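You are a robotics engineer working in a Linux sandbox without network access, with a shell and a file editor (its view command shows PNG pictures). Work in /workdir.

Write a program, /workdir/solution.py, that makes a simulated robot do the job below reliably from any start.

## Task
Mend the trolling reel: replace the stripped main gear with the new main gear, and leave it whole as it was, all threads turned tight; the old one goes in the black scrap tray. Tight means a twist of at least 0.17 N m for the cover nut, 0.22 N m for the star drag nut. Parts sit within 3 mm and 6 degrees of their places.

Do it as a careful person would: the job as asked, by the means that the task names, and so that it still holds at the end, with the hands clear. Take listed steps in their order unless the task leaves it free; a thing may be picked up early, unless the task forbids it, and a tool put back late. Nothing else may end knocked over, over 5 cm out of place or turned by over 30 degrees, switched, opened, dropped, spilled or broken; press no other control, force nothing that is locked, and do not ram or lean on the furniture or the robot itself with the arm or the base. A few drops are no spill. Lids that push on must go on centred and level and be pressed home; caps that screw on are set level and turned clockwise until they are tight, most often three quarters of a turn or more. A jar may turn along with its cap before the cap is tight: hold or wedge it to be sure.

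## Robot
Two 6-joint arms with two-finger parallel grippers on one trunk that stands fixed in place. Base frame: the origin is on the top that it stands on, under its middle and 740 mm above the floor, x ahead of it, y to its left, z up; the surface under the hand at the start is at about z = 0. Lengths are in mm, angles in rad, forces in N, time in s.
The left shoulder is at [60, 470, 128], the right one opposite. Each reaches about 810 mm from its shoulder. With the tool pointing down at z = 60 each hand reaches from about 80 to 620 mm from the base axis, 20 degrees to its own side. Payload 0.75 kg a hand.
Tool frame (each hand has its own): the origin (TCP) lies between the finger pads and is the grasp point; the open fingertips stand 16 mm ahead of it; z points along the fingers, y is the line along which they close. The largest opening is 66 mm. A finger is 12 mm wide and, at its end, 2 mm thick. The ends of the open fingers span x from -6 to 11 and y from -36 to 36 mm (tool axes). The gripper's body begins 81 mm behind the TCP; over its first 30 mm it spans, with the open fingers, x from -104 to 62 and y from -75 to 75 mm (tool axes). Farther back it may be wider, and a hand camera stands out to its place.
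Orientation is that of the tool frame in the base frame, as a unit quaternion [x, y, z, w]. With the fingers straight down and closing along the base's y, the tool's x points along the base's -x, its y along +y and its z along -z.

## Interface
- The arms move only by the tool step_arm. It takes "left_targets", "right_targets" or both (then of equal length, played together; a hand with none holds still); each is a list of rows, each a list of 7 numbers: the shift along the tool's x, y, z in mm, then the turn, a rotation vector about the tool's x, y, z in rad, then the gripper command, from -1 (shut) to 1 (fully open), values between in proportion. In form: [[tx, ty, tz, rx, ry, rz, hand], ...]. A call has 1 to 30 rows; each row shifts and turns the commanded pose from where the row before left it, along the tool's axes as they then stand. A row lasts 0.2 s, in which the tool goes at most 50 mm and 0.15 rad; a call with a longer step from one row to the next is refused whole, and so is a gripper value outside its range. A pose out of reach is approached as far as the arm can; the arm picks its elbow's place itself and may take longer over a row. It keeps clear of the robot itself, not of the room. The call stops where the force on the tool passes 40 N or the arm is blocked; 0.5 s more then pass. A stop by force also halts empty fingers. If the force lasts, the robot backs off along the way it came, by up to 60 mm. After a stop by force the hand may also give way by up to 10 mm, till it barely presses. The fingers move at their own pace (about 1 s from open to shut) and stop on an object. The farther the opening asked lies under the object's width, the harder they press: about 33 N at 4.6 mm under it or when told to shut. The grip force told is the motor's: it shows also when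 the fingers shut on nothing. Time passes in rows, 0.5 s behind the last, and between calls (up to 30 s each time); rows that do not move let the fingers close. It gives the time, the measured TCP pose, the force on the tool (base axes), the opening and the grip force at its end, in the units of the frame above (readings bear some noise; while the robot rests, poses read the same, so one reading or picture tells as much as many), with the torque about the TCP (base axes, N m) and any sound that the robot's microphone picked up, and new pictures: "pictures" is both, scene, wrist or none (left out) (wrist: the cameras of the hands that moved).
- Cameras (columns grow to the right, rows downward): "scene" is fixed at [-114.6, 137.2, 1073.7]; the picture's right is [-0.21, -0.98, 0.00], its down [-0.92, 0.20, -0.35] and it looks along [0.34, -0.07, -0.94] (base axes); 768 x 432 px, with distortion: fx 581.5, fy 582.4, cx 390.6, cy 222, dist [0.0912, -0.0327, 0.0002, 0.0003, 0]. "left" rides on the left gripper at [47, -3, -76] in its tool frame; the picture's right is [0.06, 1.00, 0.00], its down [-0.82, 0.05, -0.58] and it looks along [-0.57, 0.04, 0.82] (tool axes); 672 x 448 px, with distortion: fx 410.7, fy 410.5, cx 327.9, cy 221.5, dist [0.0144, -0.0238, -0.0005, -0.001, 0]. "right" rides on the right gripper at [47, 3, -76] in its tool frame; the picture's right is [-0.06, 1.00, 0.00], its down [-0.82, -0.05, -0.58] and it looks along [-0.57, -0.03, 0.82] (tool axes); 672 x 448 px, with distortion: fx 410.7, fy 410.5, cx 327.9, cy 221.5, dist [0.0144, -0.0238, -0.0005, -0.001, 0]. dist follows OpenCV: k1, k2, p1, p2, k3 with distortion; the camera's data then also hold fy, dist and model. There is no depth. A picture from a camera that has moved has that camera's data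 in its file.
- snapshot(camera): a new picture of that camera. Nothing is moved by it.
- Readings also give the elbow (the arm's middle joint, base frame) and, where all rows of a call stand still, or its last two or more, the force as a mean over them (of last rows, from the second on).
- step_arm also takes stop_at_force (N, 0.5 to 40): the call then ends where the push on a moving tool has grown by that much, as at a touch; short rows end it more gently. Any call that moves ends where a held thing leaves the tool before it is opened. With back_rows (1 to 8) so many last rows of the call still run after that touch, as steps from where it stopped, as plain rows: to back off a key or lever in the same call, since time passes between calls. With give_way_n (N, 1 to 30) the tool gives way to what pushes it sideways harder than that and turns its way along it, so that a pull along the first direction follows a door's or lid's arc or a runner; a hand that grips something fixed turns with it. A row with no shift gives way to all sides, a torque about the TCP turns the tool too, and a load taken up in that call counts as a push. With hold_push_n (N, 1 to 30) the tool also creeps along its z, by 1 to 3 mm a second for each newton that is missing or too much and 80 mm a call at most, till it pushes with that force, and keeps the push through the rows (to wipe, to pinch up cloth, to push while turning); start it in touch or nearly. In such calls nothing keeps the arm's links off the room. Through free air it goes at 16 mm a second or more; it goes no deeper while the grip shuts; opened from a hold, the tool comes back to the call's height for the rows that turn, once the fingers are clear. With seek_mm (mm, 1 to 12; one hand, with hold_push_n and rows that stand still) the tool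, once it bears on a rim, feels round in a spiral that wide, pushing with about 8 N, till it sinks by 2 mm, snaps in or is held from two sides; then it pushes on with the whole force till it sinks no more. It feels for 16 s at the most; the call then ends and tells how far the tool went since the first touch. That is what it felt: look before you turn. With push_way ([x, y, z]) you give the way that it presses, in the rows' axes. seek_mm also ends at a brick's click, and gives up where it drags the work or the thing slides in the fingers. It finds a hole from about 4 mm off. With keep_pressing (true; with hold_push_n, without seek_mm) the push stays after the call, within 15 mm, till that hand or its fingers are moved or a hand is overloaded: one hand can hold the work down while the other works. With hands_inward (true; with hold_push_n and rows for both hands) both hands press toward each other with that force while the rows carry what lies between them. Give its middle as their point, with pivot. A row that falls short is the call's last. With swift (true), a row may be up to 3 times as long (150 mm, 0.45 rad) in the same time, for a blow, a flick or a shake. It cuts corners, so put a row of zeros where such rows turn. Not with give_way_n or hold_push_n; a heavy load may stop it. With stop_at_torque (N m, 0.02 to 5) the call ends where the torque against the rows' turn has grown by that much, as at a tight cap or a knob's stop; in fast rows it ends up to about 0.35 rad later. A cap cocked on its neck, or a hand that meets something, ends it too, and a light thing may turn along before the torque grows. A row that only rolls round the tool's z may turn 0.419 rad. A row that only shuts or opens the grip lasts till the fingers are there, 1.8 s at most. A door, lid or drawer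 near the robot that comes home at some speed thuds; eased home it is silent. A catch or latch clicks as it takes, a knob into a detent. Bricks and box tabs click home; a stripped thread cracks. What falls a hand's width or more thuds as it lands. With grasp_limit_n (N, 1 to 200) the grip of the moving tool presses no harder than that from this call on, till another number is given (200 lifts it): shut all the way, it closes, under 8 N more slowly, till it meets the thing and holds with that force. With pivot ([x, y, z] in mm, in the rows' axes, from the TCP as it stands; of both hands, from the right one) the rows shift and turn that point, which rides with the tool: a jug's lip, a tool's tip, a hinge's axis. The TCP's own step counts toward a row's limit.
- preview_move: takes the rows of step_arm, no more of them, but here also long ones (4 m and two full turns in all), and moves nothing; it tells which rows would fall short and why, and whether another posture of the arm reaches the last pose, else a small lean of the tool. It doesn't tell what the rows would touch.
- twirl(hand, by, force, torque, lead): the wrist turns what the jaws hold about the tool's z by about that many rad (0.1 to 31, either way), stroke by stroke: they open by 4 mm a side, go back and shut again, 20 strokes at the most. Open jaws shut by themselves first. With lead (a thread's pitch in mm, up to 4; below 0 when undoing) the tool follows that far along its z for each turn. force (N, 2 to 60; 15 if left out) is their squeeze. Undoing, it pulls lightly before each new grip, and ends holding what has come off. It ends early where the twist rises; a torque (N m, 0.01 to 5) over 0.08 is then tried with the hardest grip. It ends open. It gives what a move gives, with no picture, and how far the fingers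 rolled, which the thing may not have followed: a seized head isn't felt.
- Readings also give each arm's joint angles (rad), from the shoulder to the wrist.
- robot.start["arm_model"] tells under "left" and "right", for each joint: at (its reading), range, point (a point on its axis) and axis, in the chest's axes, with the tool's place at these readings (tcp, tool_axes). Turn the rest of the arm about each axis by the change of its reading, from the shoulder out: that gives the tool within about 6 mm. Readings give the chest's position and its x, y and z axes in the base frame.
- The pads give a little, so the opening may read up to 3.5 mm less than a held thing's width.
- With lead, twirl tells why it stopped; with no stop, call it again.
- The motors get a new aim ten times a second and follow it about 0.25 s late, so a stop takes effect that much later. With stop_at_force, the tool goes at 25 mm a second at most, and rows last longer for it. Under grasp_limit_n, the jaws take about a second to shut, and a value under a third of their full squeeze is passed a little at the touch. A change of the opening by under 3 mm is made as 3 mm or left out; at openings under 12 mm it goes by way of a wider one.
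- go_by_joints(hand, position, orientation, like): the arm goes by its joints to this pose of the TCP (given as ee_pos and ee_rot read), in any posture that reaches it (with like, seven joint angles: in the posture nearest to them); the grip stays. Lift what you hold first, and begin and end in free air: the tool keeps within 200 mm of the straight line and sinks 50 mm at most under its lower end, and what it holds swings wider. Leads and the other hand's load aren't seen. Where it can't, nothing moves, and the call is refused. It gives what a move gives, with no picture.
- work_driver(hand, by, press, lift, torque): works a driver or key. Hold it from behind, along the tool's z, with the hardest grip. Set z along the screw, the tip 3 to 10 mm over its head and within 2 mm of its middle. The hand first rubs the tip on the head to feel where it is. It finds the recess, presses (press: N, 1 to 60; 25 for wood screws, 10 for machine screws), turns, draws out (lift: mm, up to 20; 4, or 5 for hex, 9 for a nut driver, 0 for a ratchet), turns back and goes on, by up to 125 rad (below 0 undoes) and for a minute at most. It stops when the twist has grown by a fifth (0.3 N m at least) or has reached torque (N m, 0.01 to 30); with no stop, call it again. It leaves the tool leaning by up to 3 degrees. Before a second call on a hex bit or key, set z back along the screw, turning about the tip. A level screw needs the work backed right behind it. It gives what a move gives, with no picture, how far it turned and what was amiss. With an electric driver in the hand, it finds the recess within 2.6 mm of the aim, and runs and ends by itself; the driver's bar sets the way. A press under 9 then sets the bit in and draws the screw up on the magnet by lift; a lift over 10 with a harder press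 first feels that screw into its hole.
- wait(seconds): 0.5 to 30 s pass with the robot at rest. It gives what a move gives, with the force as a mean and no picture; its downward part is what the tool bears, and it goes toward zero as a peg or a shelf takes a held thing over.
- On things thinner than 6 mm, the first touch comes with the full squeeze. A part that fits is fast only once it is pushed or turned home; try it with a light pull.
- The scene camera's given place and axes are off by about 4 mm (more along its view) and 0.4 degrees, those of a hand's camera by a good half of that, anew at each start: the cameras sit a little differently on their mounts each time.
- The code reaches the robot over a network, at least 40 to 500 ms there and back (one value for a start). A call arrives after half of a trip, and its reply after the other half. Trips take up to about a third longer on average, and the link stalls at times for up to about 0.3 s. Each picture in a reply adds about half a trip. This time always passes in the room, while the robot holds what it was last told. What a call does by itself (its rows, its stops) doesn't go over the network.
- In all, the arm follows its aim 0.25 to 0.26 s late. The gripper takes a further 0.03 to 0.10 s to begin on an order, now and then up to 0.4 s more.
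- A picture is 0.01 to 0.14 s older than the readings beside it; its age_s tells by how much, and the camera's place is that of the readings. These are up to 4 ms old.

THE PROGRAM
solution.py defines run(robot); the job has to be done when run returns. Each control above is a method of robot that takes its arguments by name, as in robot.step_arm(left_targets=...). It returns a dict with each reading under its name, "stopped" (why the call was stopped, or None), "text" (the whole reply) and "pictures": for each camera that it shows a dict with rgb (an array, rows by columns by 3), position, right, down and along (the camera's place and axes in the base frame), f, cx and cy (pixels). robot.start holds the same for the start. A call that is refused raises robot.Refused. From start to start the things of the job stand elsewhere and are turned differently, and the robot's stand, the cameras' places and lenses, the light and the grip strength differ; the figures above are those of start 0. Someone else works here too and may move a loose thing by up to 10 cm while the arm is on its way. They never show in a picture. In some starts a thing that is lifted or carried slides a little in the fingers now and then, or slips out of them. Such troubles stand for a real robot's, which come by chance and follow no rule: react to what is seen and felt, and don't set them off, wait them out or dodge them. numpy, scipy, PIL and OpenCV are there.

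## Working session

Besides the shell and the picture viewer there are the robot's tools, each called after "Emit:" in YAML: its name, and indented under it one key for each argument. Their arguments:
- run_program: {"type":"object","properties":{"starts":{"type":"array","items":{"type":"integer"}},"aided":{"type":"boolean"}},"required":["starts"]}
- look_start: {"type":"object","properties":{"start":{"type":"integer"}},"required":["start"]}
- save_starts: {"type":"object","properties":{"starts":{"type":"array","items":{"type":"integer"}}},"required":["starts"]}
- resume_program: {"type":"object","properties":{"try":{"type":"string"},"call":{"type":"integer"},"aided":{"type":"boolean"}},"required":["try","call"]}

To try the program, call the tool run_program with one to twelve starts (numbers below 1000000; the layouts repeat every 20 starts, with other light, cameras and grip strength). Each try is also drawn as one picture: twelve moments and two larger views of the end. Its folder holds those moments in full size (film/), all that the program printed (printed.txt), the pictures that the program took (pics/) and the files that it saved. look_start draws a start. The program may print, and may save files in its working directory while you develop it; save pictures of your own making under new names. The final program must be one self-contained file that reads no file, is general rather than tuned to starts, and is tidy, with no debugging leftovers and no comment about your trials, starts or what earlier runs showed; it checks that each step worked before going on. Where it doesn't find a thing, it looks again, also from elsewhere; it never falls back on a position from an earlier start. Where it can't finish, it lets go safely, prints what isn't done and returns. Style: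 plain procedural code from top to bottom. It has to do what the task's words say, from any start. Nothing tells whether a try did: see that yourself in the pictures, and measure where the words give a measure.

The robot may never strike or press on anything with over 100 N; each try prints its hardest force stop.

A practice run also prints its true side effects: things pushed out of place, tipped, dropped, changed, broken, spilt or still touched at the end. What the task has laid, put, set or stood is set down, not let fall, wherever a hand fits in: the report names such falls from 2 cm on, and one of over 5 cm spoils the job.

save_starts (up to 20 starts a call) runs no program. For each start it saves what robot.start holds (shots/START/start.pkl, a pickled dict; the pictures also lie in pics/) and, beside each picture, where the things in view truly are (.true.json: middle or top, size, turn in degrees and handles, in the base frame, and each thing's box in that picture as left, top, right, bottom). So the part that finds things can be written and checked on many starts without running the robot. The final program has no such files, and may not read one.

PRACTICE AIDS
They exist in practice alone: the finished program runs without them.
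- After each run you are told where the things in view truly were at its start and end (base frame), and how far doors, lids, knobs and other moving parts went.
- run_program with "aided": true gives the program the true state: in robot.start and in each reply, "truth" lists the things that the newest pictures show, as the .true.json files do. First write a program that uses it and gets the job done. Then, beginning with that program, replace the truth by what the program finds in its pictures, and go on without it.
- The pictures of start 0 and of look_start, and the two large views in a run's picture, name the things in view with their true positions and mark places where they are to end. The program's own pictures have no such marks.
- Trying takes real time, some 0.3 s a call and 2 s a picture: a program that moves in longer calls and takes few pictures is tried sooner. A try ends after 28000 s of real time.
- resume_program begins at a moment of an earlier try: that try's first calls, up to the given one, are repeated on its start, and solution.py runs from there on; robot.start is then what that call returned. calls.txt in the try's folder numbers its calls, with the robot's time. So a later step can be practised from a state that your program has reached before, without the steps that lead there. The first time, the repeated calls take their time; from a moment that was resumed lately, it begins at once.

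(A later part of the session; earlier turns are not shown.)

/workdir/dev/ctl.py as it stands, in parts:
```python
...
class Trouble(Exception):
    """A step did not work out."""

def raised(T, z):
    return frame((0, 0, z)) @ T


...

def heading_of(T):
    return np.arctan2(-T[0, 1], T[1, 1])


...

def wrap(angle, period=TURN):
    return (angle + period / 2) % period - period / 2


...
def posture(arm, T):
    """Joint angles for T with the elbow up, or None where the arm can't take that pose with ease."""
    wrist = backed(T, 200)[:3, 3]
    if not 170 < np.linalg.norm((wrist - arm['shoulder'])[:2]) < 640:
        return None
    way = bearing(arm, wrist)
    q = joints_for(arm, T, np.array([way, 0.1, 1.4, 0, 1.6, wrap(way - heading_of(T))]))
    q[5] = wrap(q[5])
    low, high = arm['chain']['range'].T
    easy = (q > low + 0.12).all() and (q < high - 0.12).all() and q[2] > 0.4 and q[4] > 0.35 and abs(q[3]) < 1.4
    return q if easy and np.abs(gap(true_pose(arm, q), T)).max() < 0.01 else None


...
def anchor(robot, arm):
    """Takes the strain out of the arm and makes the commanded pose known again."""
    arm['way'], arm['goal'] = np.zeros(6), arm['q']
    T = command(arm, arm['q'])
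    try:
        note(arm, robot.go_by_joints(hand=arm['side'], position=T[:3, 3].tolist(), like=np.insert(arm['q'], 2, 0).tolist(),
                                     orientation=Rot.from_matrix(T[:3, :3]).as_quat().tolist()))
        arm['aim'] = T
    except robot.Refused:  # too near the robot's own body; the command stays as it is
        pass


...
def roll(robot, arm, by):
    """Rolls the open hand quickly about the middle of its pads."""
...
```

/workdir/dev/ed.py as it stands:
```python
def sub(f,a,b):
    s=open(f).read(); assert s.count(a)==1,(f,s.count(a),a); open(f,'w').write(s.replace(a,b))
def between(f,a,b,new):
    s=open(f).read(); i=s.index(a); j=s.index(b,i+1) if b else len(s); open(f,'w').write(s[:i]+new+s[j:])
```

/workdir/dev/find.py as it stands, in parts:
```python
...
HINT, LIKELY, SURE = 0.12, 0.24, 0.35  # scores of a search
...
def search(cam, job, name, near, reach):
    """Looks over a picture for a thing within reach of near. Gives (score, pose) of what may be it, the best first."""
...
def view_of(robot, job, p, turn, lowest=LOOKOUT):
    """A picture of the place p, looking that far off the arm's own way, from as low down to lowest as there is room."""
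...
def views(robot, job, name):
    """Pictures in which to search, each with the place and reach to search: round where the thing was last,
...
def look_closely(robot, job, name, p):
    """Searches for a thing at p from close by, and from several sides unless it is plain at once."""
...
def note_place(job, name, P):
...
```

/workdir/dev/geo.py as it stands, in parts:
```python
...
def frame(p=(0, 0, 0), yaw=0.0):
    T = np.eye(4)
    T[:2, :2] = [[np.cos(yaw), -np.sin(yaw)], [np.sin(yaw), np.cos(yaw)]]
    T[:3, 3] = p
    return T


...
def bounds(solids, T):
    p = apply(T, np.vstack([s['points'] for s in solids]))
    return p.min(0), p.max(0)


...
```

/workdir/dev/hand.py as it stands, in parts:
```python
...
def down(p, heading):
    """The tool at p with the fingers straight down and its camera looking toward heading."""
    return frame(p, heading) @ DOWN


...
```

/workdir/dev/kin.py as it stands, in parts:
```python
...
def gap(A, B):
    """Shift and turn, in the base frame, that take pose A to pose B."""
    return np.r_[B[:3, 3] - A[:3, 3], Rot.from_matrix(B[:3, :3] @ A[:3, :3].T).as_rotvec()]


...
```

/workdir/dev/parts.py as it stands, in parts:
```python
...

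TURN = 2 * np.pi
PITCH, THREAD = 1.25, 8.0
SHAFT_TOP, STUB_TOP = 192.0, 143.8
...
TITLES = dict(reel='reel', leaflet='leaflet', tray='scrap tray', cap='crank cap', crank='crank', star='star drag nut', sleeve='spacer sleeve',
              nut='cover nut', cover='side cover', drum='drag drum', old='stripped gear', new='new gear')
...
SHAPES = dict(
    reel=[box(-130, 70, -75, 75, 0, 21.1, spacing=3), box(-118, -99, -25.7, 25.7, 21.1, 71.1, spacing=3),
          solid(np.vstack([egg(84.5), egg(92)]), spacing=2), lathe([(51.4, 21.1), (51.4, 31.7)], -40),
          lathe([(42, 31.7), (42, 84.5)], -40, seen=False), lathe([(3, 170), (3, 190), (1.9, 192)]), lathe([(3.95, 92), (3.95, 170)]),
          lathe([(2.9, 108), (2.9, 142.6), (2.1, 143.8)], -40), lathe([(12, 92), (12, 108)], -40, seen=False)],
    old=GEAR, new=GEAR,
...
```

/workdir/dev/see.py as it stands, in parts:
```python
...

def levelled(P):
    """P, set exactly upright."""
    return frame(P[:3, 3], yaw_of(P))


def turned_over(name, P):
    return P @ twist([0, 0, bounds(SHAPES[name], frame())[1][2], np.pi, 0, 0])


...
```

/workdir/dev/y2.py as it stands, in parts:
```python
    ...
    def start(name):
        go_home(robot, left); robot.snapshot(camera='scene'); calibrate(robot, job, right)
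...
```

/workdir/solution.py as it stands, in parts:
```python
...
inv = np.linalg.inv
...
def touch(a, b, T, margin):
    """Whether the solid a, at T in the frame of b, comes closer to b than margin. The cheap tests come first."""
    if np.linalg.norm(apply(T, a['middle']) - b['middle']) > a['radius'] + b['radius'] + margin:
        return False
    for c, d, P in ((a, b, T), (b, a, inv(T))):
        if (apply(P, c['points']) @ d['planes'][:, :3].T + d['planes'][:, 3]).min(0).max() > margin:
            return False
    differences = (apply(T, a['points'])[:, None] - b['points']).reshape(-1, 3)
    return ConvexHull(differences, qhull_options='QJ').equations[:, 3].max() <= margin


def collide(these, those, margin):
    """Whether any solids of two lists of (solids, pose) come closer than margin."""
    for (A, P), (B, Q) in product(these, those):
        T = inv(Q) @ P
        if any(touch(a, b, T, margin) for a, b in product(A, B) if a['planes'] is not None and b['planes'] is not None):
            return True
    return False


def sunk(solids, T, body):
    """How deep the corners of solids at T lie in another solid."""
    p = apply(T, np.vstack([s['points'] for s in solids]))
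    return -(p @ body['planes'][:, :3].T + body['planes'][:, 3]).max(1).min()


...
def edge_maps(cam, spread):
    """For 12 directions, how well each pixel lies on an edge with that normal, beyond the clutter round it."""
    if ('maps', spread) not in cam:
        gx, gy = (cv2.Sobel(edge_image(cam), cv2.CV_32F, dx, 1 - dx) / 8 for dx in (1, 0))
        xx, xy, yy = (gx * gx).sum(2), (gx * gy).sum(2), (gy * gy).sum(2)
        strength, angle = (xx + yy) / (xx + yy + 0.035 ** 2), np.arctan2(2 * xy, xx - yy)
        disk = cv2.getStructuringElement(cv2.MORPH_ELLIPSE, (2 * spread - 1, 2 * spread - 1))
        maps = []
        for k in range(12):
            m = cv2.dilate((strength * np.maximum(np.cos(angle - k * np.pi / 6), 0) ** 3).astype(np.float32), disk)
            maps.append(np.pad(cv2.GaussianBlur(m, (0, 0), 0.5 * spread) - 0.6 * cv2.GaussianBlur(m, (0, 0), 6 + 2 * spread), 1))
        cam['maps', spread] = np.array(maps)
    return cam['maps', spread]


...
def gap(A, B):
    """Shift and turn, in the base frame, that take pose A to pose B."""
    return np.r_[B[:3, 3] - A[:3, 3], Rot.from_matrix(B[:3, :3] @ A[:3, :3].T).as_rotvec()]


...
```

```bash
cd /workdir/dev; grep -v -E 'settle|surprise|lower|^\[[0-9]+\] see ' ../runs/042_start137/log.txt | cut -c1-170 | head -80
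```

```text
[556] tray 0.86 [ 2.49 -9.25 -1.4   0.    0.    2.65] [ 258.47 -234.18   -3.1 ] ([263.0, -234.0, 15.0], -86.0, 0)
[561] search nut 0.26 [ 237. -284.    9.] 76; 0.19 [ 229. -303.    9.] 76; 0.19 [ 238. -288.    9.] 75; cpu 6
[563] search nut 0.32 [ 238. -284.   12.] 74; 0.30 [ 205. -297.   12.] 88; 0.20 [ 243. -283.   12.] 93; cpu 9
[565] search nut 0.29 [ 238. -284.   12.] 76; 0.26 [ 237. -283.   12.] 77; 0.18 [ 234. -304.   12.] 91; cpu 12
[567] search nut 0.34 [ 238. -284.   13.] 76; 0.33 [ 238. -284.   14.] 77; 0.24 [ 237. -280.   12.] 78; cpu 14
[569] search nut 0.11 [ 164. -217.   17.] 96; 0.09 [ 178. -234.   10.] 88; 0.09 [ 205. -251.   13.] 89; cpu 17
[571] search nut 0.16 [ 174. -271.    8.] 70; 0.14 [ 174. -252.    6.] 70; 0.13 [ 171. -214.    8.] 70; cpu 20
[573] search nut 0.14 [ 176. -254.    7.] 73; 0.13 [ 175. -270.    7.] 75; 0.13 [ 176. -254.    7.] 73; cpu 22
[576] search nut 0.33 [ 234. -279.    9.] 77; 0.18 [ 212. -288.   14.] 94; 0.16 [ 213. -290.   14.] 92; cpu 27
[578] search nut 0.10 [204.  11. 142.] 92; 0.08 [240. -20. 143.] 1; 0.07 [248.   8. 153.] 88; cpu 29
[580] search nut 0.10 [231. -13. 139.] 78; 0.08 [243.   7. 137.] 71; 0.08 [228. -13. 143.] 88; cpu 32
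[582] search nut 0.11 [256.  13. 142.] 90; 0.10 [217.  19. 140.] 84; 0.09 [234. -18. 142.] 4; cpu 35
[585] search nut 0.09 [ 204. -230.   10.] 87; 0.07 [ 164. -215.   21.] 97; 0.06 [ 205. -213.   12.] 88; cpu 38
[587] search nut 0.19 [ 221. -148.   14.] 100; 0.16 [ 175. -232.    2.] 68; 0.11 [ 171. -213.    7.] 73; cpu 41
[589] search nut 0.12 [ 175. -214.    8.] 83; 0.10 [ 201. -215.   12.] 94; 0.08 [ 175. -230.    5.] 74; cpu 43
[592] search nut 0.25 [ 239. -282.   14.] 92; 0.20 [ 231. -304.   13.] 89; 0.17 [ 226. -287.    1.] 0; cpu 47
[595] search nut 0.33 [ 232. -283.    8.] 72; 0.21 [ 233. -284.    8.] 74; 0.16 [ 235. -303.    9.] 78; cpu 51
[598] search nut 0.29 [ 258. -337.    8.] 74; 0.26 [ 264. -330.    8.] 74; 0.23 [ 251. -305.   12.] 90; cpu 54
[600] search nut 0.34 [ 238. -282.   12.] 74; 0.27 [ 242. -282.   14.] 91; 0.22 [ 236. -302.    6.] 69; cpu 57
[602] search nut 0.22 [ 238. -283.   11.] 76; 0.21 [ 242. -282.   10.] 85; 0.14 [ 232. -302.    9.] 78; cpu 60
[604] search nut 0.34 [ 238. -283.   12.] 75; 0.16 [ 207. -293.    9.] 76; 0.15 [ 223. -271.   10.] 82; cpu 62
[606] search nut 0.25 [ 237. -285.   12.] 74; 0.14 [ 178. -262.   38.] 89; 0.14 [ 202. -231.    8.] 80; cpu 65
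[608] search nut 0.25 [ 237. -283.   11.] 76; 0.19 [ 174. -271.    8.] 73; 0.15 [ 174. -232.   11.] 83; cpu 68
[610] search nut 0.29 [ 238. -285.   11.] 76; 0.24 [ 237. -281.   11.] 78; 0.16 [ 222. -290.   -1.] 8; cpu 70
[613] search nut 0.13 [181.  23. 143.] 89; 0.12 [213.   4. 154.] 90; 0.12 [199.  37. 139.] 74; cpu 74
[615] search nut 0.09 [191.  15. 138.] 73; 0.09 [176.  38. 138.] 83; 0.08 [223.  -6. 150.] 78; cpu 76
[617] search nut 0.16 [178.  31. 139.] 76; 0.10 [179.  44. 137.] 73; 0.10 [229.  14. 154.] 88; cpu 78
[619] search nut 0.11 [206.  38. 140.] 81; 0.10 [181.  43. 141.] 85; 0.08 [183.  47. 142.] 89; cpu 80
[621] search nut 0.11 [247. -21. 151.] 76; 0.11 [250. -19. 151.] 75; 0.09 [226.  16. 154.] 88; cpu 82
[623] search nut 0.14 [179.  36. 143.] 84; 0.11 [227.  15. 153.] 86; 0.11 [180.  31. 140.] 78; cpu 84
[625] search nut 0.13 [236.  -5. 156.] 88; 0.11 [249. -16. 152.] 82; 0.11 [248. -19. 153.] 87; cpu 86
[627] search nut 0.26 [ 237. -285.    9.] 76; 0.22 [ 229. -303.    8.] 74; 0.18 [ 237. -290.    9.] 75; cpu 91
[631] slack [-37.8   -1.83]
[638] errors [ 0.86 -0.06 -0.52 -3.18 -1.37  0.69] [-0.1   0.24  0.21] [242.32   2.7    1.5 ]
[641] search nut 0.15 [189.  69. 138.] 73; 0.14 [268. -26. 138.] 72; 0.14 [263.  -7. 150.] 71; cpu 95
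[644] search nut 0.15 [197.  30. 138.] 81; 0.15 [198.  30. 139.] 83; 0.13 [197.  40. 136.] 77; cpu 97
[646] search nut 0.12 [178.  32. 138.] 72; 0.09 [180.  47. 143.] 84; 0.08 [207.  47. 140.] 80; cpu 98
[648] search nut 0.14 [180.  30. 143.] 87; 0.13 [206.  39. 140.] 82; 0.11 [181.  44. 141.] 85; cpu 100
[650] search nut 0.31 [ 243. -592.   58.] 174; 0.30 [ 244. -590.   34.] 6; 0.21 [ 321. -648.   10.] 2; cpu 103
[652] search nut 0.22 [ 242. -601.   56.] 174; 0.11 [ 264. -613.   17.] 75; 0.10 [ 239. -605.   32.] 2; cpu 105
[654] search nut 0.23 [ 247. -592.   58.] 173; 0.22 [ 250. -591.   33.] 7; 0.14 [ 238. -592.   50.] 91; cpu 106
[656] search nut 0.16 [ 245. -596.   53.] 173; 0.15 [ 267. -611.   17.] 78; 0.10 [ 263. -616.   23.] 92; cpu 109
[658] search nut 0.13 [ 319. -653.   56.] 172; 0.11 [ 304. -650.   21.] 81; 0.11 [ 309. -651.   18.] 74; cpu 111
[660] search nut 0.14 [ 315. -633.   18.] 72; 0.11 [ 330. -677.    4.] 73; 0.09 [ 347. -653.    8.] 73; cpu 113
[662] search nut 0.13 [ 314. -634.   22.] 85; 0.12 [ 305. -645.   22.] 87; 0.12 [ 321. -646.   54.] 171; cpu 115
[666] search nut 0.12 [234. 629.   8.] 75; 0.11 [312. 649.  12.] 88; 0.09 [472. 693.   8.] 76; cpu 119
[668] search nut 0.14 [295. 624.   9.] 75; 0.13 [235. 624.   8.] 73; 0.11 [257. 651.  12.] 92; cpu 121
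[670] search nut 0.14 [263. 654.  12.] 90; 0.14 [290. 654.  11.] 84; 0.12 [286. 629.  13.] 90; cpu 123
[672] search nut 0.21 [237. 649.  15.] 98; 0.14 [255. 625.   7.] 74; 0.13 [255. 635.   0.] 3; cpu 125
[676] search nut 0.13 [172. -98.  13.] 91; 0.13 [240.  14. 153.] 88; 0.12 [ 257. -152.   12.] 87; cpu 128
[679] search nut 0.15 [ 170. -101.    9.] 72; 0.13 [ 189. -101.    9.] 72; 0.08 [ 132. -100.   10.] 73; cpu 129
[683] search nut 0.17 [144. -62.  10.] 77; 0.15 [145. -62.  10.] 76; 0.15 [145. -63.  11.] 83; cpu 131
[685] search nut 0.12 [147. -63.   7.] 72; 0.12 [ 205. -102.    8.] 71; 0.11 [ 167. -103.   10.] 77; cpu 132
[689] search nut 0.32 [ 235. -280.    9.] 77; 0.27 [ 237. -281.   11.] 85; 0.16 [ 213. -289.   14.] 92; cpu 135
[692] search nut 0.16 [203. 190.  12.] 90; 0.13 [263.  72.  34.] 90; 0.12 [278.  69.  35.] 96; cpu 138
[694] search nut 0.13 [204. 193.   9.] 80; 0.12 [186. 221.   6.] 70; 0.10 [202. 173.   6.] 69; cpu 140
[696] search nut 0.14 [236. 166.   7.] 67; 0.08 [235. 164.   5.] 67; 0.08 [239. 144.  14.] 90; cpu 143
[698] search nut 0.10 [245. 186.  14.] 98; 0.08 [228. 187.   5.] 69; 0.08 [191. 208.   9.] 82; cpu 145
[702] search nut 0.12 [211.  85. 143.] 91; 0.06 [235.  90. 142.] 86; 0.06 [262.  49. 138.] 74; cpu 146
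[704] search nut 0.17 [247. 101.  78.] 69; 0.10 [227.  73. 136.] 66; 0.07 [242.  75. 138.] 72; cpu 147
[706] search nut 0.07 [231.  88. 143.] 93; 0.06 [267.  55. 137.] 69; 0.05 [250.  54. 138.] 71; cpu 148
[708] search nut 0.17 [ 241. -273.    9.] 76; 0.17 [ 245. -274.   13.] 90; 0.16 [ 234. -290.    0.] 1; cpu 152
[710] search nut 0.10 [ 315. -294.   40.] 92; 0.10 [ 356. -245.   12.] 90; 0.10 [ 342. -290.   39.] 91; cpu 154
[712] search nut 0.12 [ 306. -304.    8.] 74; 0.11 [ 312. -287.    8.] 74; 0.10 [ 317. -279.   14.] 83; cpu 156
[714] search nut 0.10 [ 309. -240.   10.] 73; 0.08 [ 349. -281.   12.] 93; 0.07 [ 353. -285.    7.] 76; cpu 159
[718] search nut 0.12 [416. 630.   7.] 73; 0.10 [431. 632.   8.] 75; 0.10 [294. 626.  12.] 89; cpu 164
[721] search nut 0.16 [ 174. -228.    8.] 75; 0.13 [178.  34. 137.] 69; 0.11 [ 173. -207.   12.] 88; cpu 167
[723] search nut 0.23 [ 236. -286.    9.] 76; 0.23 [ 173. -231.   10.] 85; 0.21 [ 240. -284.   13.] 92; cpu 171
[725] search nut 0.05 [ 251. -490.   23.] 88; 0.04 [ 264. -498.   19.] 76; 0.04 [ 267. -458.    8.] 73; cpu 172
[727] search nut 0.07 [ 282. -440.   12.] 91; 0.07 [ 251. -463.   24.] 90; 0.06 [ 278. -488.   22.] 84; cpu 173
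[729] search nut 0.08 [ 249. -466.   19.] 75; 0.05 [ 248. -463.   24.] 92; 0.05 [ 249. -486.   23.] 92; cpu 175
[734] search nut 0.25 [264. 241.   0.] 1; 0.22 [265. 241.  24.] 171; 0.10 [211.  57. 142.] 86; cpu 179
[736] search nut 0.05 [267. 256.  11.] 86; 0.04 [262. 296.  13.] 95; 0.04 [252. 294.  13.] 93; cpu 181
[738] search nut 0.06 [279. 246.   8.] 85; 0.05 [252. 236.  10.] 84; 0.04 [227. 238.  13.] 93; cpu 183
[740] search nut 0.06 [211. 226.  14.] 90; 0.05 [312. 266.  14.] 99; 0.05 [294. 287.  10.] 84; cpu 185
[744] search nut 0.17 [ 250. -587.   57.] 176; 0.14 [ 320. -649.   39.] 72; 0.13 [ 322. -625.   45.] 89; cpu 189
[747] search nut 0.16 [295. 303.  12.] 94; 0.15 [209. 263.   7.] 73; 0.13 [526. 651.  12.] 91; cpu 193
[749] search nut 0.06 [309. 297.  11.] 89; 0.06 [314. 257.   7.] 70; 0.05 [301. 303.  11.] 88; cpu 195
[751] search nut 0.10 [291. 310.  10.] 86; 0.08 [302. 315.  25.] 171; 0.08 [297. 340.   7.] 73; cpu 197
[753] search nut 0.07 [308. 298.  11.] 86; 0.06 [308. 298.  10.] 84; 0.06 [297. 307.  -1.] 3; cpu 199
```

```bash
cd /workdir/dev; grep -v -E 'settle|surprise|lower|^\[[0-9]+\] see |search' ../runs/042_start137/log.txt | cut -c1-170 | tail -32
```

```text
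[638] errors [ 0.86 -0.06 -0.52 -3.18 -1.37  0.69] [-0.1   0.24  0.21] [242.32   2.7    1.5 ]
[759] LOCATED nut [ 237.7  -283.75   12.56] [-0.91 -0.35  0.24] truth ([230.0, -287.0, 15.0], -69.0, 74)
[761] GRIP right nut False lean 19.0 34.9
[765] part nut 0.75 [-0.74  1.46  1.49  1.14  4.44  1.94] [ 236.96 -282.29   14.05]
[768] part nut 0.75 [ 0.27 -0.43 -0.76 -1.01  1.06 -1.32] [ 237.23 -282.72   13.29]
[770] grip nut pad [ 225.5 -288.9   12.3] z [-10.1 -22.7] lag [ 0.4  0.3  0.3  0.  -0.3 -0.6] w 24.8 F [0.3 0.4 8.9] [ 0.07 -0.07  0.07] roll 2.09
[778] held nut 0.71 [ 0.2   0.24  0.49 -0.02  0.05  0.3 ]  0.71 [-0.03  0.15  1.01 -0.03  0.3   0.5 ]
[787] set nut 2.0
[791] part nut 0.76 [-0.22 -0.05  0.21 -1.77  0.7  -0.17] [ 390.63 -487.64   14.09]
[791] GRIP right nut False lean 48.0 33.0
[796] part nut 0.67 [  3.46   4.6   -7.77 -11.56   2.06  -2.6 ] [ 394.09 -483.04    6.32]
[796] GRIP right nut False lean 48.0 33.0
[802] part nut 0.68 [-1.19 -0.6  -2.65 -6.24  2.    2.34] [ 392.91 -483.65    3.67]
[802] GRIP right nut False lean 45.0 33.0
[808] part nut 0.69 [-0.95  0.28 -1.81 -2.87  0.7   2.1 ] [ 391.96 -483.36    1.86]
[810] part nut 0.69 [ 0.03 -0.79  2.4   3.01 -0.33 -0.31] [ 392.   -484.15    4.26]
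[826] grip nut pad [ 395.4 -503.     8.6] z [ 2.9 41. ] lag [-2.7 18.1 -9.6  0.1  1.8  3. ] w 22.7 F [-3.9 -8.8 22.1] [ 0.04 -0.09  0.  ] roll -2.3
[835] held nut 0.78 [-1.   -0.2  -1.28  0.04 -0.28 -0.11]  0.8 [ 1.05 -0.16 -2.81  0.03 -7.48 -0.11]
[846] set nut -1.2
[850] nutway 0.84 0.46
[850] part nut 0.84 [11.41 -4.47  1.19 -0.    0.    0.06] [ 350.98 -551.88   -0.33]
[850] GRIP right nut True lean -0.0 33.0
[854] nutway 0.76 0.48
[854] part nut 0.76 [ 0.12  0.2   0.72  0.    0.   -0.08] [ 351.1  -551.68    0.39]
[859] nutway 0.75 0.28
[859] part nut 0.75 [ 0.02 -0.19  1.84  0.    0.   -0.11] [ 351.12 -551.87    2.22]
[864] grip nut pad [ 351.3 -550.9   18.2] z [0.1 0.1] lag [ 6.1 -1.1 10.2 -0.5 -1.9 -0.1] w 22.3 F [ 1.6 -0.5 -1. ] [ 0.01 -0.19  0.01] roll 0.01
[869] held nut 0.75 [ 0.17 -0.02 -0.24  0.01 -0.01 -0.01]  0.75 [ 0.23 -0.01 -0.42  0.01  0.01 -0.  ]
[877] set nut 3.9
[881] nutway 0.76 0.42
[881] part nut 0.76 [-0.19  0.41 -1.34 -0.    0.   -0.65] [ 341.25 -549.53    2.36]
[881] == checkpoint take_off nut call 881 cpu 211
```

```bash
cd /workdir/dev; export OMP_NUM_THREADS=1; python3 - <<'E'
from ed import *
between('find.py','def look_closely','def note_place','''def look_closely(robot, job, name, p):
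    """Searches for a thing at p from close by, and from several sides unless it is plain at once.
    Gives (score, pose) of the best find, which counts for more if every view bears it out."""
    found, size = [], np.ptp(bounds(SHAPES[name], frame()), axis=0).max()
    for turn in (0.8, -0.8, 0):
        found += search(view_of(robot, job, p, turn, max(100, 1.4 * size)), job, name, p, 50)[:1] or [(0.0, frame(p))]
        if found[-1][0] > SURE:
            return found[-1]
    best, P = max(found, key=first)
    least = min(score * (np.linalg.norm(gap(P, Q) * (1, 1, 1, 0, 0, 0)) < 8) for score, Q in found)
    return max(best, 1.4 * least), P


def locate(robot, job, name):
    """Finds a thing, makes sure of it from close by, and notes it as lying or as being on its shaft."""
    hints, checked, best = [], [np.full(3, np.inf)], (LIKELY, None)
    for cam, near, reach in views(robot, job, name):
        hints += [(score, np.mean(bounds(SHAPES[name], P), 0)) for score, P in search(cam, job, name, near, reach)]
        for _ in range(2):
            hints = [(score, p) for score, p in hints if score > HINT and np.linalg.norm(p - checked, axis=1).min() > 30]
            if hints and best[0] < SURE:
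                checked.append(max(hints, key=first)[1])
                best = max(best, look_closely(robot, job, name, checked[-1]), key=first)
        if best[0] >= SURE:
            break
    if best[1] is None:
        raise Trouble('the %s is nowhere to be seen' % TITLES[name])
    note_place(job, name, best[1])


''')
E
cat geo.py kin.py hand.py parts.py ctl.py see.py plan.py find.py work.py main.py | grep -v '#D$' | awk '{ n=length($0); if (n>150) a++; if (n>140) b++; if (n>130) c++; if (n>120) d++ } END {print a,b,c,d,NR}'; python3 -c "import pyflakes" ; python3 -c "import pycodestyle"; python3 -c "import pylint"; python3 --version
```

```text
3 7 19 55 1766
Python 3.13.15Traceback (most recent call last):
  File "<string>", line 1, in <module>
    import pyflakes
ModuleNotFoundError: No module named 'pyflakes'
Traceback (most recent call last):
  File "<string>", line 1, in <module>
    import pycodestyle
ModuleNotFoundError: No module named 'pycodestyle'
Traceback (most recent call last):
  File "<string>", line 1, in <module>
    import pylint
ModuleNotFoundError: No module named 'pylint'
```

```bash
cd /workdir/dev; mkdir -p ../bak42 && cp geo.py kin.py hand.py parts.py ctl.py see.py plan.py find.py work.py main.py harness.py ../bak42/
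cat > geo.py <<'E'
"""Mends a trolling reel: takes it apart down to the main gear, puts the stripped gear in the scrap tray, fits the new
gear and builds the reel up again.

Things are found by fitting the edges of simple models to the pictures. The reel itself serves to learn how far each
arm's readings are off. The right hand does the work; the left one hands over what lies on its side. Each step is
checked by sight or by feel, and is begun afresh after a mishap.

Lengths are in mm and angles in rad. Poses are 4 x 4 matrices, in the base frame unless said otherwise.
"""
from itertools import product
from operator import itemgetter

import cv2
import numpy as np
from numpy.linalg import inv, norm
from scipy.spatial import ConvexHull
from scipy.spatial.transform import Rotation

TURN = 2 * np.pi
first = itemgetter(0)


# ---------------------------------------------------------------- poses

def frame(p=(0, 0, 0), yaw=0.0):
    T = np.eye(4)
    T[:2, :2] = [[np.cos(yaw), -np.sin(yaw)], [np.sin(yaw), np.cos(yaw)]]
    T[:3, 3] = p
    return T


def pose(p, axes):
    """The pose at p whose x, y and z axes are closest to the three given ones."""
    T = frame(p)
    T[:3, :3] = Rotation.from_matrix(np.transpose(axes)).as_matrix()
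    return T


def twist(v):
    """The pose with the shift v[:3] and the rotation vector v[3:]."""
    T = frame(v[:3])
    T[:3, :3] = Rotation.from_rotvec(v[3:]).as_matrix()
    return T


def untwist(T):
    return np.r_[T[:3, 3], Rotation.from_matrix(T[:3, :3]).as_rotvec()]


def gap(A, B):
    """Shift and turn, in the base frame, that take pose A to pose B."""
    return np.r_[B[:3, 3] - A[:3, 3], Rotation.from_matrix(B[:3, :3] @ A[:3, :3].T).as_rotvec()]


def apply(T, p):
    return np.asarray(p, float) @ T[:3, :3].T + T[:3, 3]


def yaw_of(T):
    return np.arctan2(T[1, 0], T[0, 0])


def raised(T, z):
    return frame((0, 0, z)) @ T


def backed(T, z):
    return T @ frame((0, 0, -z))


def levelled(T):
    return frame(T[:3, 3], yaw_of(T))


def wrap(angle, period=TURN):
    return (angle + period / 2) % period - period / 2


# ---------------------------------------------------------------- shapes
# A shape is a list of convex solids. A solid has corners, bounding planes and edges. Each row of its edges holds a
# point, the step to the next one, the normals of the two faces that meet there, and whether they meet sharply.
# One without planes is a mere drawing: it is seen, but hides nothing and touches nothing.

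def ring(r, z, x=0.0, y=0.0, n=48):
    a = np.arange(n) * TURN / n
    return np.c_[x + r * np.cos(a), y + r * np.sin(a), np.full(n, float(z))]


def solid(points, spacing=1.5, seen=True):
    """The convex hull of points. seen: whether its edges are to be looked for in pictures."""
    points = np.asarray(points, float)
    hull = ConvexHull(points)
    normals, rows = hull.equations[:, :3], []
    for f, corners in enumerate(hull.simplices):
        for k, g in enumerate(hull.neighbors[f]):
            bend = normals[f] @ normals[g]
            if seen and g > f and bend < 0.99999:
                a, b = points[np.delete(corners, k)]
                n = max(1, round(norm(b - a) / spacing))
                for s in (np.arange(n) + 0.5) / n:
                    rows.append(np.r_[a + s * (b - a), (b - a) / n, normals[f], normals[g], bend < 0.8])
    middle = (points.max(0) + points.min(0)) / 2
    return dict(points=points[hull.vertices], planes=np.unique(hull.equations.round(6), axis=0),
                edges=np.reshape(rows, (-1, 13)), middle=middle, radius=norm(points - middle, axis=1).max())


def lathe(profile, x=0.0, y=0.0, **options):
    return solid(np.vstack([ring(r, z, x, y) for r, z in profile]), **options)


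def prism(outline, z0, z1, **options):
    return solid([(x, y, z) for x, y in outline for z in (z0, z1)], **options)


def box(x0, x1, y0, y1, z0, z1, **options):
    return prism([(x0, y0), (x1, y0), (x1, y1), (x0, y1)], z0, z1, **options)


def bore(r, z, x=0.0, up=1):
    """The rim of a hole, drawn on a face that looks up or down."""
    p = ring(r, z, x, n=32)
    step = (np.roll(p, -1, 0) - np.roll(p, 1, 0)) / 2
    return dict(points=p, planes=None, edges=np.c_[p, step, np.tile([0, 0, up, 0, 0, up, 1], (32, 1))])


def placed(solids, T):
    """The same solids, moved by T."""
    moved, R = [], T[:3, :3].T
    for s in solids:
        e = s['edges']
        edges = np.c_[apply(T, e[:, :3]), e[:, 3:6] @ R, e[:, 6:9] @ R, e[:, 9:12] @ R, e[:, 12]]
        s = dict(s, points=apply(T, s['points']), edges=edges)
        if s['planes'] is not None:
            normals = s['planes'][:, :3] @ R
            s.update(planes=np.c_[normals, s['planes'][:, 3] - normals @ T[:3, 3]], middle=apply(T, s['middle']))
        moved.append(s)
    return moved


def bounds(solids, T):
    """The lowest and the highest corner of the box round solids at T."""
    p = apply(T, np.vstack([s['points'] for s in solids]))
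    return p.min(0), p.max(0)


def touch(a, b, T, margin):
    """Whether the solid a, at T in the frame of b, comes closer to b than margin. The cheap tests come first."""
    if norm(apply(T, a['middle']) - b['middle']) > a['radius'] + b['radius'] + margin:
        return False
    for c, d, P in ((a, b, T), (b, a, inv(T))):
        if (apply(P, c['points']) @ d['planes'][:, :3].T + d['planes'][:, 3]).min(0).max() > margin:
            return False
    differences = (apply(T, a['points'])[:, None] - b['points']).reshape(-1, 3)
    return ConvexHull(differences, qhull_options='QJ').equations[:, 3].max() <= margin


def collide(these, those, margin):
    """Whether any solids of two lists of (solids, pose) come closer than margin."""
    for (A, P), (B, Q) in product(these, those):
        T = inv(Q) @ P
        if any(a['planes'] is not None and b['planes'] is not None and touch(a, b, T, margin) for a, b in product(A, B)):
            return True
    return False


def sunk(solids, T, body):
    """How deep the corners of solids at T lie in another solid."""
    p = apply(T, np.vstack([s['points'] for s in solids]))
    return -(p @ body['planes'][:, :3].T + body['planes'][:, 3]).max(1).min()


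# ---------------------------------------------------------------- matching shapes to pictures
# Here points and poses are in the camera's frame, and others is a list of (solids, pose) that may hide a shape.

def camera_pose(cam):
    return pose(cam['position'], (cam['right'], cam['down'], cam['along']))


def project(cam, p):
    z = np.maximum(p[:, 2], 1.0)
    x, y = p[:, 0] / z, p[:, 1] / z
    k1, k2, p1, p2, k3 = cam['dist']
    r2 = np.minimum(x * x + y * y, 1.3)
    s = 1 + r2 * (k1 + r2 * (k2 + r2 * k3))
    return np.c_[cam['f'] * (x * s + 2 * p1 * x * y + p2 * (r2 + 2 * x * x)) + cam['cx'],
                 cam['fy'] * (y * s + p1 * (r2 + 2 * y * y) + 2 * p2 * x * y) + cam['cy']]


def in_view(cam, p, margin=0):
    uv = project(cam, p)
    return (p[:, 2] > 20) & (uv > margin).all(1) & (uv < np.subtract(cam['rgb'].shape[1::-1], 1 + margin)).all(1)


def depth_along(others, rays, shrink=0.0):
    """The least multiple of each ray at which it meets one of the solids."""
    best = np.full(len(rays), np.inf)
    for solids, T in others:
        eye, way = inv(T)[:3, 3], rays @ T[:3, :3]
        unit = way / norm(way, axis=1, keepdims=True)
        for s in solids:
            if s['planes'] is None:
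                continue
            off = s['middle'] - eye
            near = np.flatnonzero(off @ off - np.maximum(unit @ off, 0) ** 2 < s['radius'] ** 2)
            inside = -(s['planes'][:, :3] @ eye + s['planes'][:, 3]) - shrink
            rate = way[near] @ s['planes'][:, :3].T
            t = inside / np.where(np.abs(rate) < 1e-9, 1e-9, rate)
            enter = np.where(rate < -1e-9, t, 0).max(1, initial=0)
            leave = np.where(rate >= -1e-9, t, np.inf).min(1, initial=np.inf)
            best[near] = np.minimum(best[near], np.where(enter < leave, enter, np.inf))
    return best


def visible_edges(cam, solids, T, others=(), margin=3):
    """Points and steps, in their own frame, of the outlines and sharp edges of solids at T that the camera sees."""
    e = np.vstack([s['edges'] for s in solids])
    view = inv(T)[:3, 3] - e[:, :3]
    a, b = (view * e[:, 6:9]).sum(1) > 0, (view * e[:, 9:12]).sum(1) > 0
    e = e[(a != b) | (a & (e[:, 12] > 0))]
    e = e[in_view(cam, apply(T, e[:, :3]), margin)]
    e = e[depth_along([(solids, T), *others], apply(T, e[:, :3]), 0.12) > 1]
    return e[:, :3], e[:, 3:6]


def image_normals(cam, p, step):
    """Where edge points lie in the picture, the edge's normals there, and the share that each has by its length."""
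    uv = project(cam, p)
    t = project(cam, p + step) - uv
    length = norm(t, axis=1) + 1e-9
    return uv, t[:, ::-1] * (-1, 1) / length[:, None], np.minimum(length / 5, 1)


def log_image(cam):
    """The picture on a scale on which an edge is as strong in shadow as in light."""
    if 'log' not in cam:
        cam['log'] = cv2.GaussianBlur(np.log(cam['rgb'].astype(np.float32) + 25), (0, 0), 0.7)
    return cam['log']


def edge_peaks(cam, uv, normal, reach):
    """Offsets along each normal at which the picture has an edge that runs the same way, and their strengths."""
    s = np.arange(-reach - 2, reach + 3, dtype=np.float32)
    sideways = np.array([-1.5, 0, 1.5])[:, None, None] * (normal[:, ::-1] * (1, -1))[:, None, None]
    samples = (uv[:, None, None] + s[:, None] * normal[:, None, None] + sideways).astype(np.float32)
    values = cv2.remap(log_image(cam), samples.reshape(len(uv), -1, 2), None, cv2.INTER_LINEAR,
                       borderMode=cv2.BORDER_REPLICATE).reshape(len(uv), 3, len(s), 3)
    profile = values.mean(1)
    slope = norm(profile[:, 2:] - profile[:, :-2], axis=2) / 2
    cross = norm(values[:, 2, 2:-2] - values[:, 0, 2:-2], axis=2) / 3
    a, b, c = slope[:, :-2], slope[:, 1:-1], slope[:, 2:]
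    offset = s[2:-2] + np.clip(0.5 * (a - c) / np.minimum(a - 2 * b + c, -1e-6), -0.5, 0.5)
    strength = ((b >= a) & (b > c)) * b ** 4 / (b ** 4 + 0.035 ** 4) * (0.5 + 0.5 * np.minimum(b / 0.2, 1))
    return offset, strength / (1 + (cross / (0.45 * b + 1e-6)) ** 4)


def edge_misses(cam, p, step, sigma):
    """For edge points: their normals, the way in px to the picture's edge, the weight of that, and their shares."""
    uv, normal, share = image_normals(cam, p, step)
    offset, strength = edge_peaks(cam, uv, normal, int(2.5 * sigma) + 2)
    w = strength * np.exp(-0.5 * (offset / sigma) ** 2)
    total = w.sum(1) + 1e-9
    return normal, (w * offset).sum(1) / total, share * total / (total + 0.15), share


def fit_pose(cam, solids, T, sigmas, spread, others=()):
    """Fits solids that are at about T, with one step for each of sigmas (px). spread: how far T may be off, along and
    about its own axes. Gives the pose, the share of the edges that were found, and the pose's information matrix."""
    prior = T
    H = stiffness = np.diag(1 / np.square(spread))
    for k, sigma in enumerate(sigmas):
        if k % 3 == 0:
            own, step = visible_edges(cam, solids, T, others)
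            if len(own) < 5:
                return T, 0.0, H
        p = apply(T, own)
        normal, miss, w, share = edge_misses(cam, p, step @ T[:3, :3].T, sigma)
        n = normal * (cam['f'], cam['fy']) / p[:, 2:]
        by_shift = np.c_[n, -(n * p[:, :2]).sum(1) / p[:, 2]] @ T[:3, :3]
        J = np.c_[by_shift, np.cross(own, by_shift)]
        Jw = J.T * (w / max(1.5, sigma) ** 2)
        H = Jw @ J + stiffness
        T = T @ twist(np.linalg.solve(H, Jw @ miss - stiffness @ untwist(inv(prior) @ T)))
    return T, w.sum() / share.sum(), H


def edge_maps(cam, spread):
    """For 12 directions, how well each pixel lies on an edge with that normal, beyond the clutter round it."""
    if ('maps', spread) not in cam:
        gx, gy = (cv2.Sobel(log_image(cam), cv2.CV_32F, dx, 1 - dx) / 8 for dx in (1, 0))
        xx, xy, yy = (gx * gx).sum(2), (gx * gy).sum(2), (gy * gy).sum(2)
        strength, angle = (xx + yy) / (xx + yy + 0.035 ** 2), np.arctan2(2 * xy, xx - yy)
        disk = cv2.getStructuringElement(cv2.MORPH_ELLIPSE, (2 * spread - 1, 2 * spread - 1))
        maps = []
        for k in range(12):
            m = cv2.dilate(np.float32(strength * np.maximum(np.cos(angle - k * TURN / 12), 0) ** 3), disk)
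            clutter = cv2.GaussianBlur(m, (0, 0), 6 + 2 * spread)
            maps.append(np.pad(cv2.GaussianBlur(m, (0, 0), 0.5 * spread) - 0.6 * clutter, 1))
        cam['maps', spread] = np.array(maps)
    return cam['maps', spread]


def tint_map(cam, tint):
    """1 where the picture lies between the two (hue, saturation, value) of tint, a half where glare hides the colour."""
    if tint not in cam:
        hsv = cv2.cvtColor(cv2.GaussianBlur(cam['rgb'].astype(np.float32) / 255, (0, 0), 0.8), cv2.COLOR_RGB2HSV)
        hsv[..., 0] = (hsv[..., 0] + 60) % 360 - 60
        cam[tint] = np.pad(np.maximum(cv2.inRange(hsv, *tint) > 0, 0.5 * (cam['rgb'][..., :2].min(2) > 240)), 1)
    return cam[tint]


def scan(cam, solids, T, shifts, spread, others=(), tint=None):
    """How well the edges, within spread px, and the colour of solids at T suit the picture after each of the shifts."""
    def pixels(points):
        uv = project(cam, (shifts[:, None] + points).reshape(-1, 3)).reshape(len(shifts), -1, 2)
        uv = np.clip(uv + 1.5, 0, np.add(cam['rgb'].shape[1::-1], 1)).astype(int)
        return uv[..., 1], uv[..., 0]

    own, step = visible_edges(cam, solids, T, others, -200)
    if len(own) < 8:
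        return np.zeros(len(shifts))
    pick = np.linspace(0, len(own) - 1, min(120, len(own))).astype(int)
    p = apply(T, own[pick])
    _, normal, share = image_normals(cam, p, step[pick] @ T[:3, :3].T)
    kind = np.round(np.arctan2(normal[:, 1], normal[:, 0]) * 12 / np.pi).astype(int) % 12
    share = share / (np.bincount(kind, share)[kind] + share.sum() / 12)  # one long straight edge must not decide
    score = edge_maps(cam, spread)[(kind, *pixels(p))] @ share / share.sum()
    if not tint:
        return score
    middles = apply(T, [s['middle'] for s in solids if s['planes'] is not None])
    nearest = middles[norm(p[::5, None] - middles, axis=2).argmin(1)]
    return score * tint_map(cam, tint)[pixels(0.65 * p[::5] + 0.35 * nearest)].mean(1)
E
cat > kin.py <<'E'
from geo import *


# ---------------------------------------------------------------- the arms' kinematics

JOINTS = [0, 1, 3, 4, 5, 6]  # of the seven readings, those that are real joints


def chain_of(start, side):
    """An arm's joints and its tool in the base frame, as they stand at the angles 'at'."""
    model, chest = start['arm_model'][side], pose(start['chest position'], start['chest axes'])
    at, limits, points, axes = (np.array(model[key])[JOINTS] for key in ('at', 'range', 'point', 'axis'))
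    return dict(at=at, limits=limits, points=apply(chest, points), tool=chest @ pose(model['tcp'], model['tool_axes']),
                axes=axes / norm(axes, axis=1, keepdims=True) @ chest[:3, :3].T)


def forward(chain, q):
    """The tool's pose at the joint angles q, and its Jacobian (shift of the TCP, turn) in the base frame."""
    T, points, axes = np.eye(4), [], []
    turns = Rotation.from_rotvec(chain['axes'] * (q - chain['at'])[:, None]).as_matrix()
    for point, axis, R in zip(chain['points'], chain['axes'], turns):
        points.append(apply(T, point))
        axes.append(T[:3, :3] @ axis)
        step = np.eye(4)
        step[:3, :3], step[:3, 3] = R, point - R @ point
        T = T @ step
    T = T @ chain['tool']
    return T, np.c_[np.cross(axes, T[:3, 3] - np.array(points)), axes].T


def inverse(chain, T, q):
    """The joint angles near q that bring the tool to T."""
    for _ in range(40):
        now, J = forward(chain, q)
        step = np.linalg.lstsq(J, gap(now, T), rcond=None)[0]
        q = q + step * min(1, 0.4 / (np.abs(step).max() + 1e-12))
        if np.abs(step).max() < 1e-6:
            break
    return q
E
sed -i 's/np\.linalg\.norm/norm/g; s/\bRot\./Rotation./g; s/\bmark(/bore(/g' hand.py parts.py ctl.py see.py plan.py find.py work.py main.py
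python3 - <<'E'
from ed import *
sub('parts.py',"TURN = 2 * np.pi\n","")
between('ctl.py','def raised','def heading_of','')
between('ctl.py','def wrap','def note','')
between('see.py','def levelled','def turned_over','')
sub('ctl.py',"arm['chain']['range']","arm['chain']['limits']")
E
grep -n -E '.{121,}' geo.py kin.py hand.py parts.py ctl.py see.py plan.py find.py work.py main.py | grep -v '#D$'
```

```text
geo.py:161:        if any(a['planes'] is not None and b['planes'] is not None and touch(a, b, T, margin) for a, b in product(A, B)):
geo.py:303:    """1 where the picture lies between the two (hue, saturation, value) of tint, a half where glare hides the colour."""
hand.py:28:    root = solid([(x, s * y, z) for x, z in ((32.4, -52), (37.4, -59), (37.4, -72), (11.4, -72), (11.4, -52)) for y in (4, 27)], seen=False)
hand.py:36:ARM_BASE = [lathe([(100, -128), (100, 72)], seen=False), box(-200, 0, -60, 60, -128, -50, seen=False)]  # from the shoulder
parts.py:33:    return [(down((x, 0, z), 0) @ twist([0, 0, 0, s * np.pi / 2, 0, 0]), width) for s, (x, z, width) in product((1, -1), spots)]
parts.py:41:    return dict(seat=frame(seat), tips=tips, width=width, opening=opening, spot=np.array([*spot, 0.0]), turn=turn, period=period,
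parts.py:62:TITLES = dict(reel='reel', leaflet='leaflet', tray='scrap tray', cap='crank cap', crank='crank', star='star drag nut', sleeve='spacer sleeve',
parts.py:68:TRAY_OUTLINE = solid(np.vstack([ring(8, z, sx * half, sy * half, 12) for half, z in ((58, 0), (61, 30)) for sx in (1, -1) for sy in (1, -1)]), 3)
parts.py:69:GEAR = [lathe([(26.8, 0), (26.8, 8)], seen=False), lathe([(13, 8), (13, 18)]), bore(5.65, 18.05), bore(5.65, -0.05, up=-1)]
parts.py:73:          lathe([(42, 31.7), (42, 84.5)], -40, seen=False), lathe([(3, 170), (3, 190), (1.9, 192)]), lathe([(3.95, 92), (3.95, 170)]),
parts.py:77:    cover=[solid(np.vstack([egg(0), egg(38)]), spacing=2), lathe([(21, 38), (21, 50)]), bore(4.8, 50.05), bore(4.1, 38.05, -40),
parts.py:81:    star=[s for k in range(6) for s in placed([STAR_ARM], frame(yaw=k * TURN / 6))] + [lathe([(12, 0), (12, 12)]), bore(4.1, 12.05), bore(5.2, -0.05, up=-1)],
parts.py:92:HOLLOW_SHAPES = dict(SHAPES, cover=cover_wall() + [solid(np.vstack([egg(35), egg(38)]), seen=False), SHAPES['cover'][1]])
parts.py:101:    reel=(None, {0: 360}), leaflet=(WHITE, {0: 60}), tray=(DARK, {0: 90}), cap=(RED, {0: 0, 90: 360, 180: 0}), crank=(GREY, {0: 180, 93: 360, 180: 180}),
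parts.py:102:    star=(GOLD, {0: 60, 90: 180, 180: 60}), sleeve=(BLUE, {0: 0, 90: 180}), nut=(SILVER, {0: 0, 75: 360, 90: 360, 180: 0}), cover=(DARK, dict.fromkeys((0, 28, -28, 90, -90, 170), 360)),
ctl.py:28:    arm['read'][:3, :3], arm['read'][:3, 3] = Rotation.from_quat(reply[side + '_ee_rot']).as_matrix(), reply[side + '_ee_pos']
ctl.py:38:    errors: what its joints' readings and its tool frame are off by; doubt: the covariance of these and of the reel's place.
ctl.py:40:    held, hold, span: the part in the fingers, its pose in the tool's frame and its width. mount: the camera on the tool."""
ctl.py:50:    tool, score, _ = fit_pose(cam, fingertips(arm['width']), given, [16, 12, 10, 8, 6, 4, 3, 2, 1.5, 1, 1], [3, 3, 3, .003, .003, .003])
ctl.py:141:        note(arm, robot.go_by_joints(hand=arm['side'], position=T[:3, 3].tolist(), like=np.insert(arm['q'], 2, 0).tolist(),
ctl.py:258:    return follow(robot, arm, [axis @ frame((0, 0, -PITCH * a / TURN), -a) @ inv(axis) @ start for a in angles], **options)
see.py:38:    """Kalman step on the arm's joint and tool errors and the reel's place, from the reel's top seen in the camera's frame.
see.py:64:    unsure = {lost: PARTS[lost]['seat'] for lost in job['last'] if lost in PARTS} | ({name: job['on'][name]} if name else {})
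see.py:93:    guess = best_match(cam, SHAPES[name], arm['reel'] @ job['on'][name], grid(0, 1, np.arange(-4.5, 4.6, 0.75)), turns, others)
see.py:94:    seen, score, _ = fit_pose(cam, SHAPES[name], view @ guess, NEAR, [0.3, 0.3, 2, 0.01, 0.01, 0.05 if period else 0.001], others)
see.py:125:    other, match, _ = fit_pose(cam, solids, inv(cam['T']) @ slid @ inv(arm['hold']), NEAR, [0.25, 0.2, 1.5, .003, .03, .01], cam['fingers'])
see.py:135:    """Fits a thing that lies at about P and may be tilted by that much more. Gives its pose (base frame) and how well it fits."""
see.py:137:    seen, score, _ = fit_pose(cam, placed(solids, inv(M) @ P), inv(cam['T']) @ M, sigmas, [8, 8, 1 + 15 * tilt, tilt, tilt, 0.1], others)
see.py:185:    """Finds a thing within reach of where it is thought to lie; if it isn't there, it counts as lost. Tells how far off it was."""
plan.py:109:    for spare, margin in ((part['opening'] - part['width'], 2), (9 + 8 * (name == 'star'), 0), (5 + 8 * (name == 'star'), -1)):
plan.py:114:            if min(bounds(solids, T)[0][2] for solids, T in hand) > floor + 0.5 and not collide(hand, [(HOLLOW_SHAPES[name], P)], 0.5) \
plan.py:115:                    and not collide(closing, things(job, arm, name), -1) and has_room(job, arm, P @ G, opening, margin, name):
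plan.py:121:    """The best way (UPRIGHT, ON_SIDE, UPSIDE_DOWN) in which a part so held can be set down, and the hand's lean for it."""
plan.py:130:    if name == 'crank' and rest == UPSIDE_DOWN:  # no grip lays it on its side, but set down on the edges of its knobs it rolls over
plan.py:151:    """The tool's pose and the free place, within reach of spot, at which to set the held part down. That is upright if the
plan.py:166:            yaws = bearing(arm, p) - heading_of(P @ grasp(name)) * (name == 'cover') + np.array(sorted(np.arange(-10, 11) * 0.2, key=abs))
find.py:19:    """Points round near on which a thing may rest: on the table, and for a part also on the known things and along its shaft."""
find.py:41:                scores = scan(cam, solids, view @ frame(at.mean(0)) @ R, (at - at.mean(0)) @ view[:3, :3].T, spread, tint=tint)
find.py:77:    found = [judged(P, 0.06 if name in PARTS else 0.005) for P in rough_matches(cam, solids, name, spots, spread, spread * pixel)]
work.py:111:    draw_off(robot, job, arm, name, shut_on(robot, arm, name, arm['reel'] @ job['on'][name], grasp(name), PARTS[name]['width']))
work.py:119:    wrist = way * wrap(bearing(arm, arm['reel'][:3, 3]) - heading_of(arm['reel'] @ job['on'].get(name, frame()) @ grasp(name)))
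work.py:125:    """Lets go of a nut that has turned clockwise by that much and goes back for the next stroke. Gives that stroke's length."""
work.py:132:    roll(robot, arm, wrap(bearing(arm, (arm['reel'] @ P)[:3, 3]) - heading_of(arm['reel'] @ P @ grasp(name, turn))) - arm['goal'][5])
work.py:267:    """Turns on in small steps until the twist beyond the running one reaches aim, or the pads slip. Gives the twist reached."""
work.py:283:    job['on'][name], hold, arm['held'] = raised(seat, THREAD) @ frame(yaw=turn if name == 'star' else 0), arm['hold'], None
main.py:116:         + [(put_back, name, 'fit the %s') for name in ('new', 'drum', 'cover', 'nut', 'sleeve', 'star', 'crank', 'cap')])
main.py:124:    job = dict(left=left, right=right, on={name: PARTS[name]['seat'] for name in PARTS if name != 'new'}, lying={}, last={},
```

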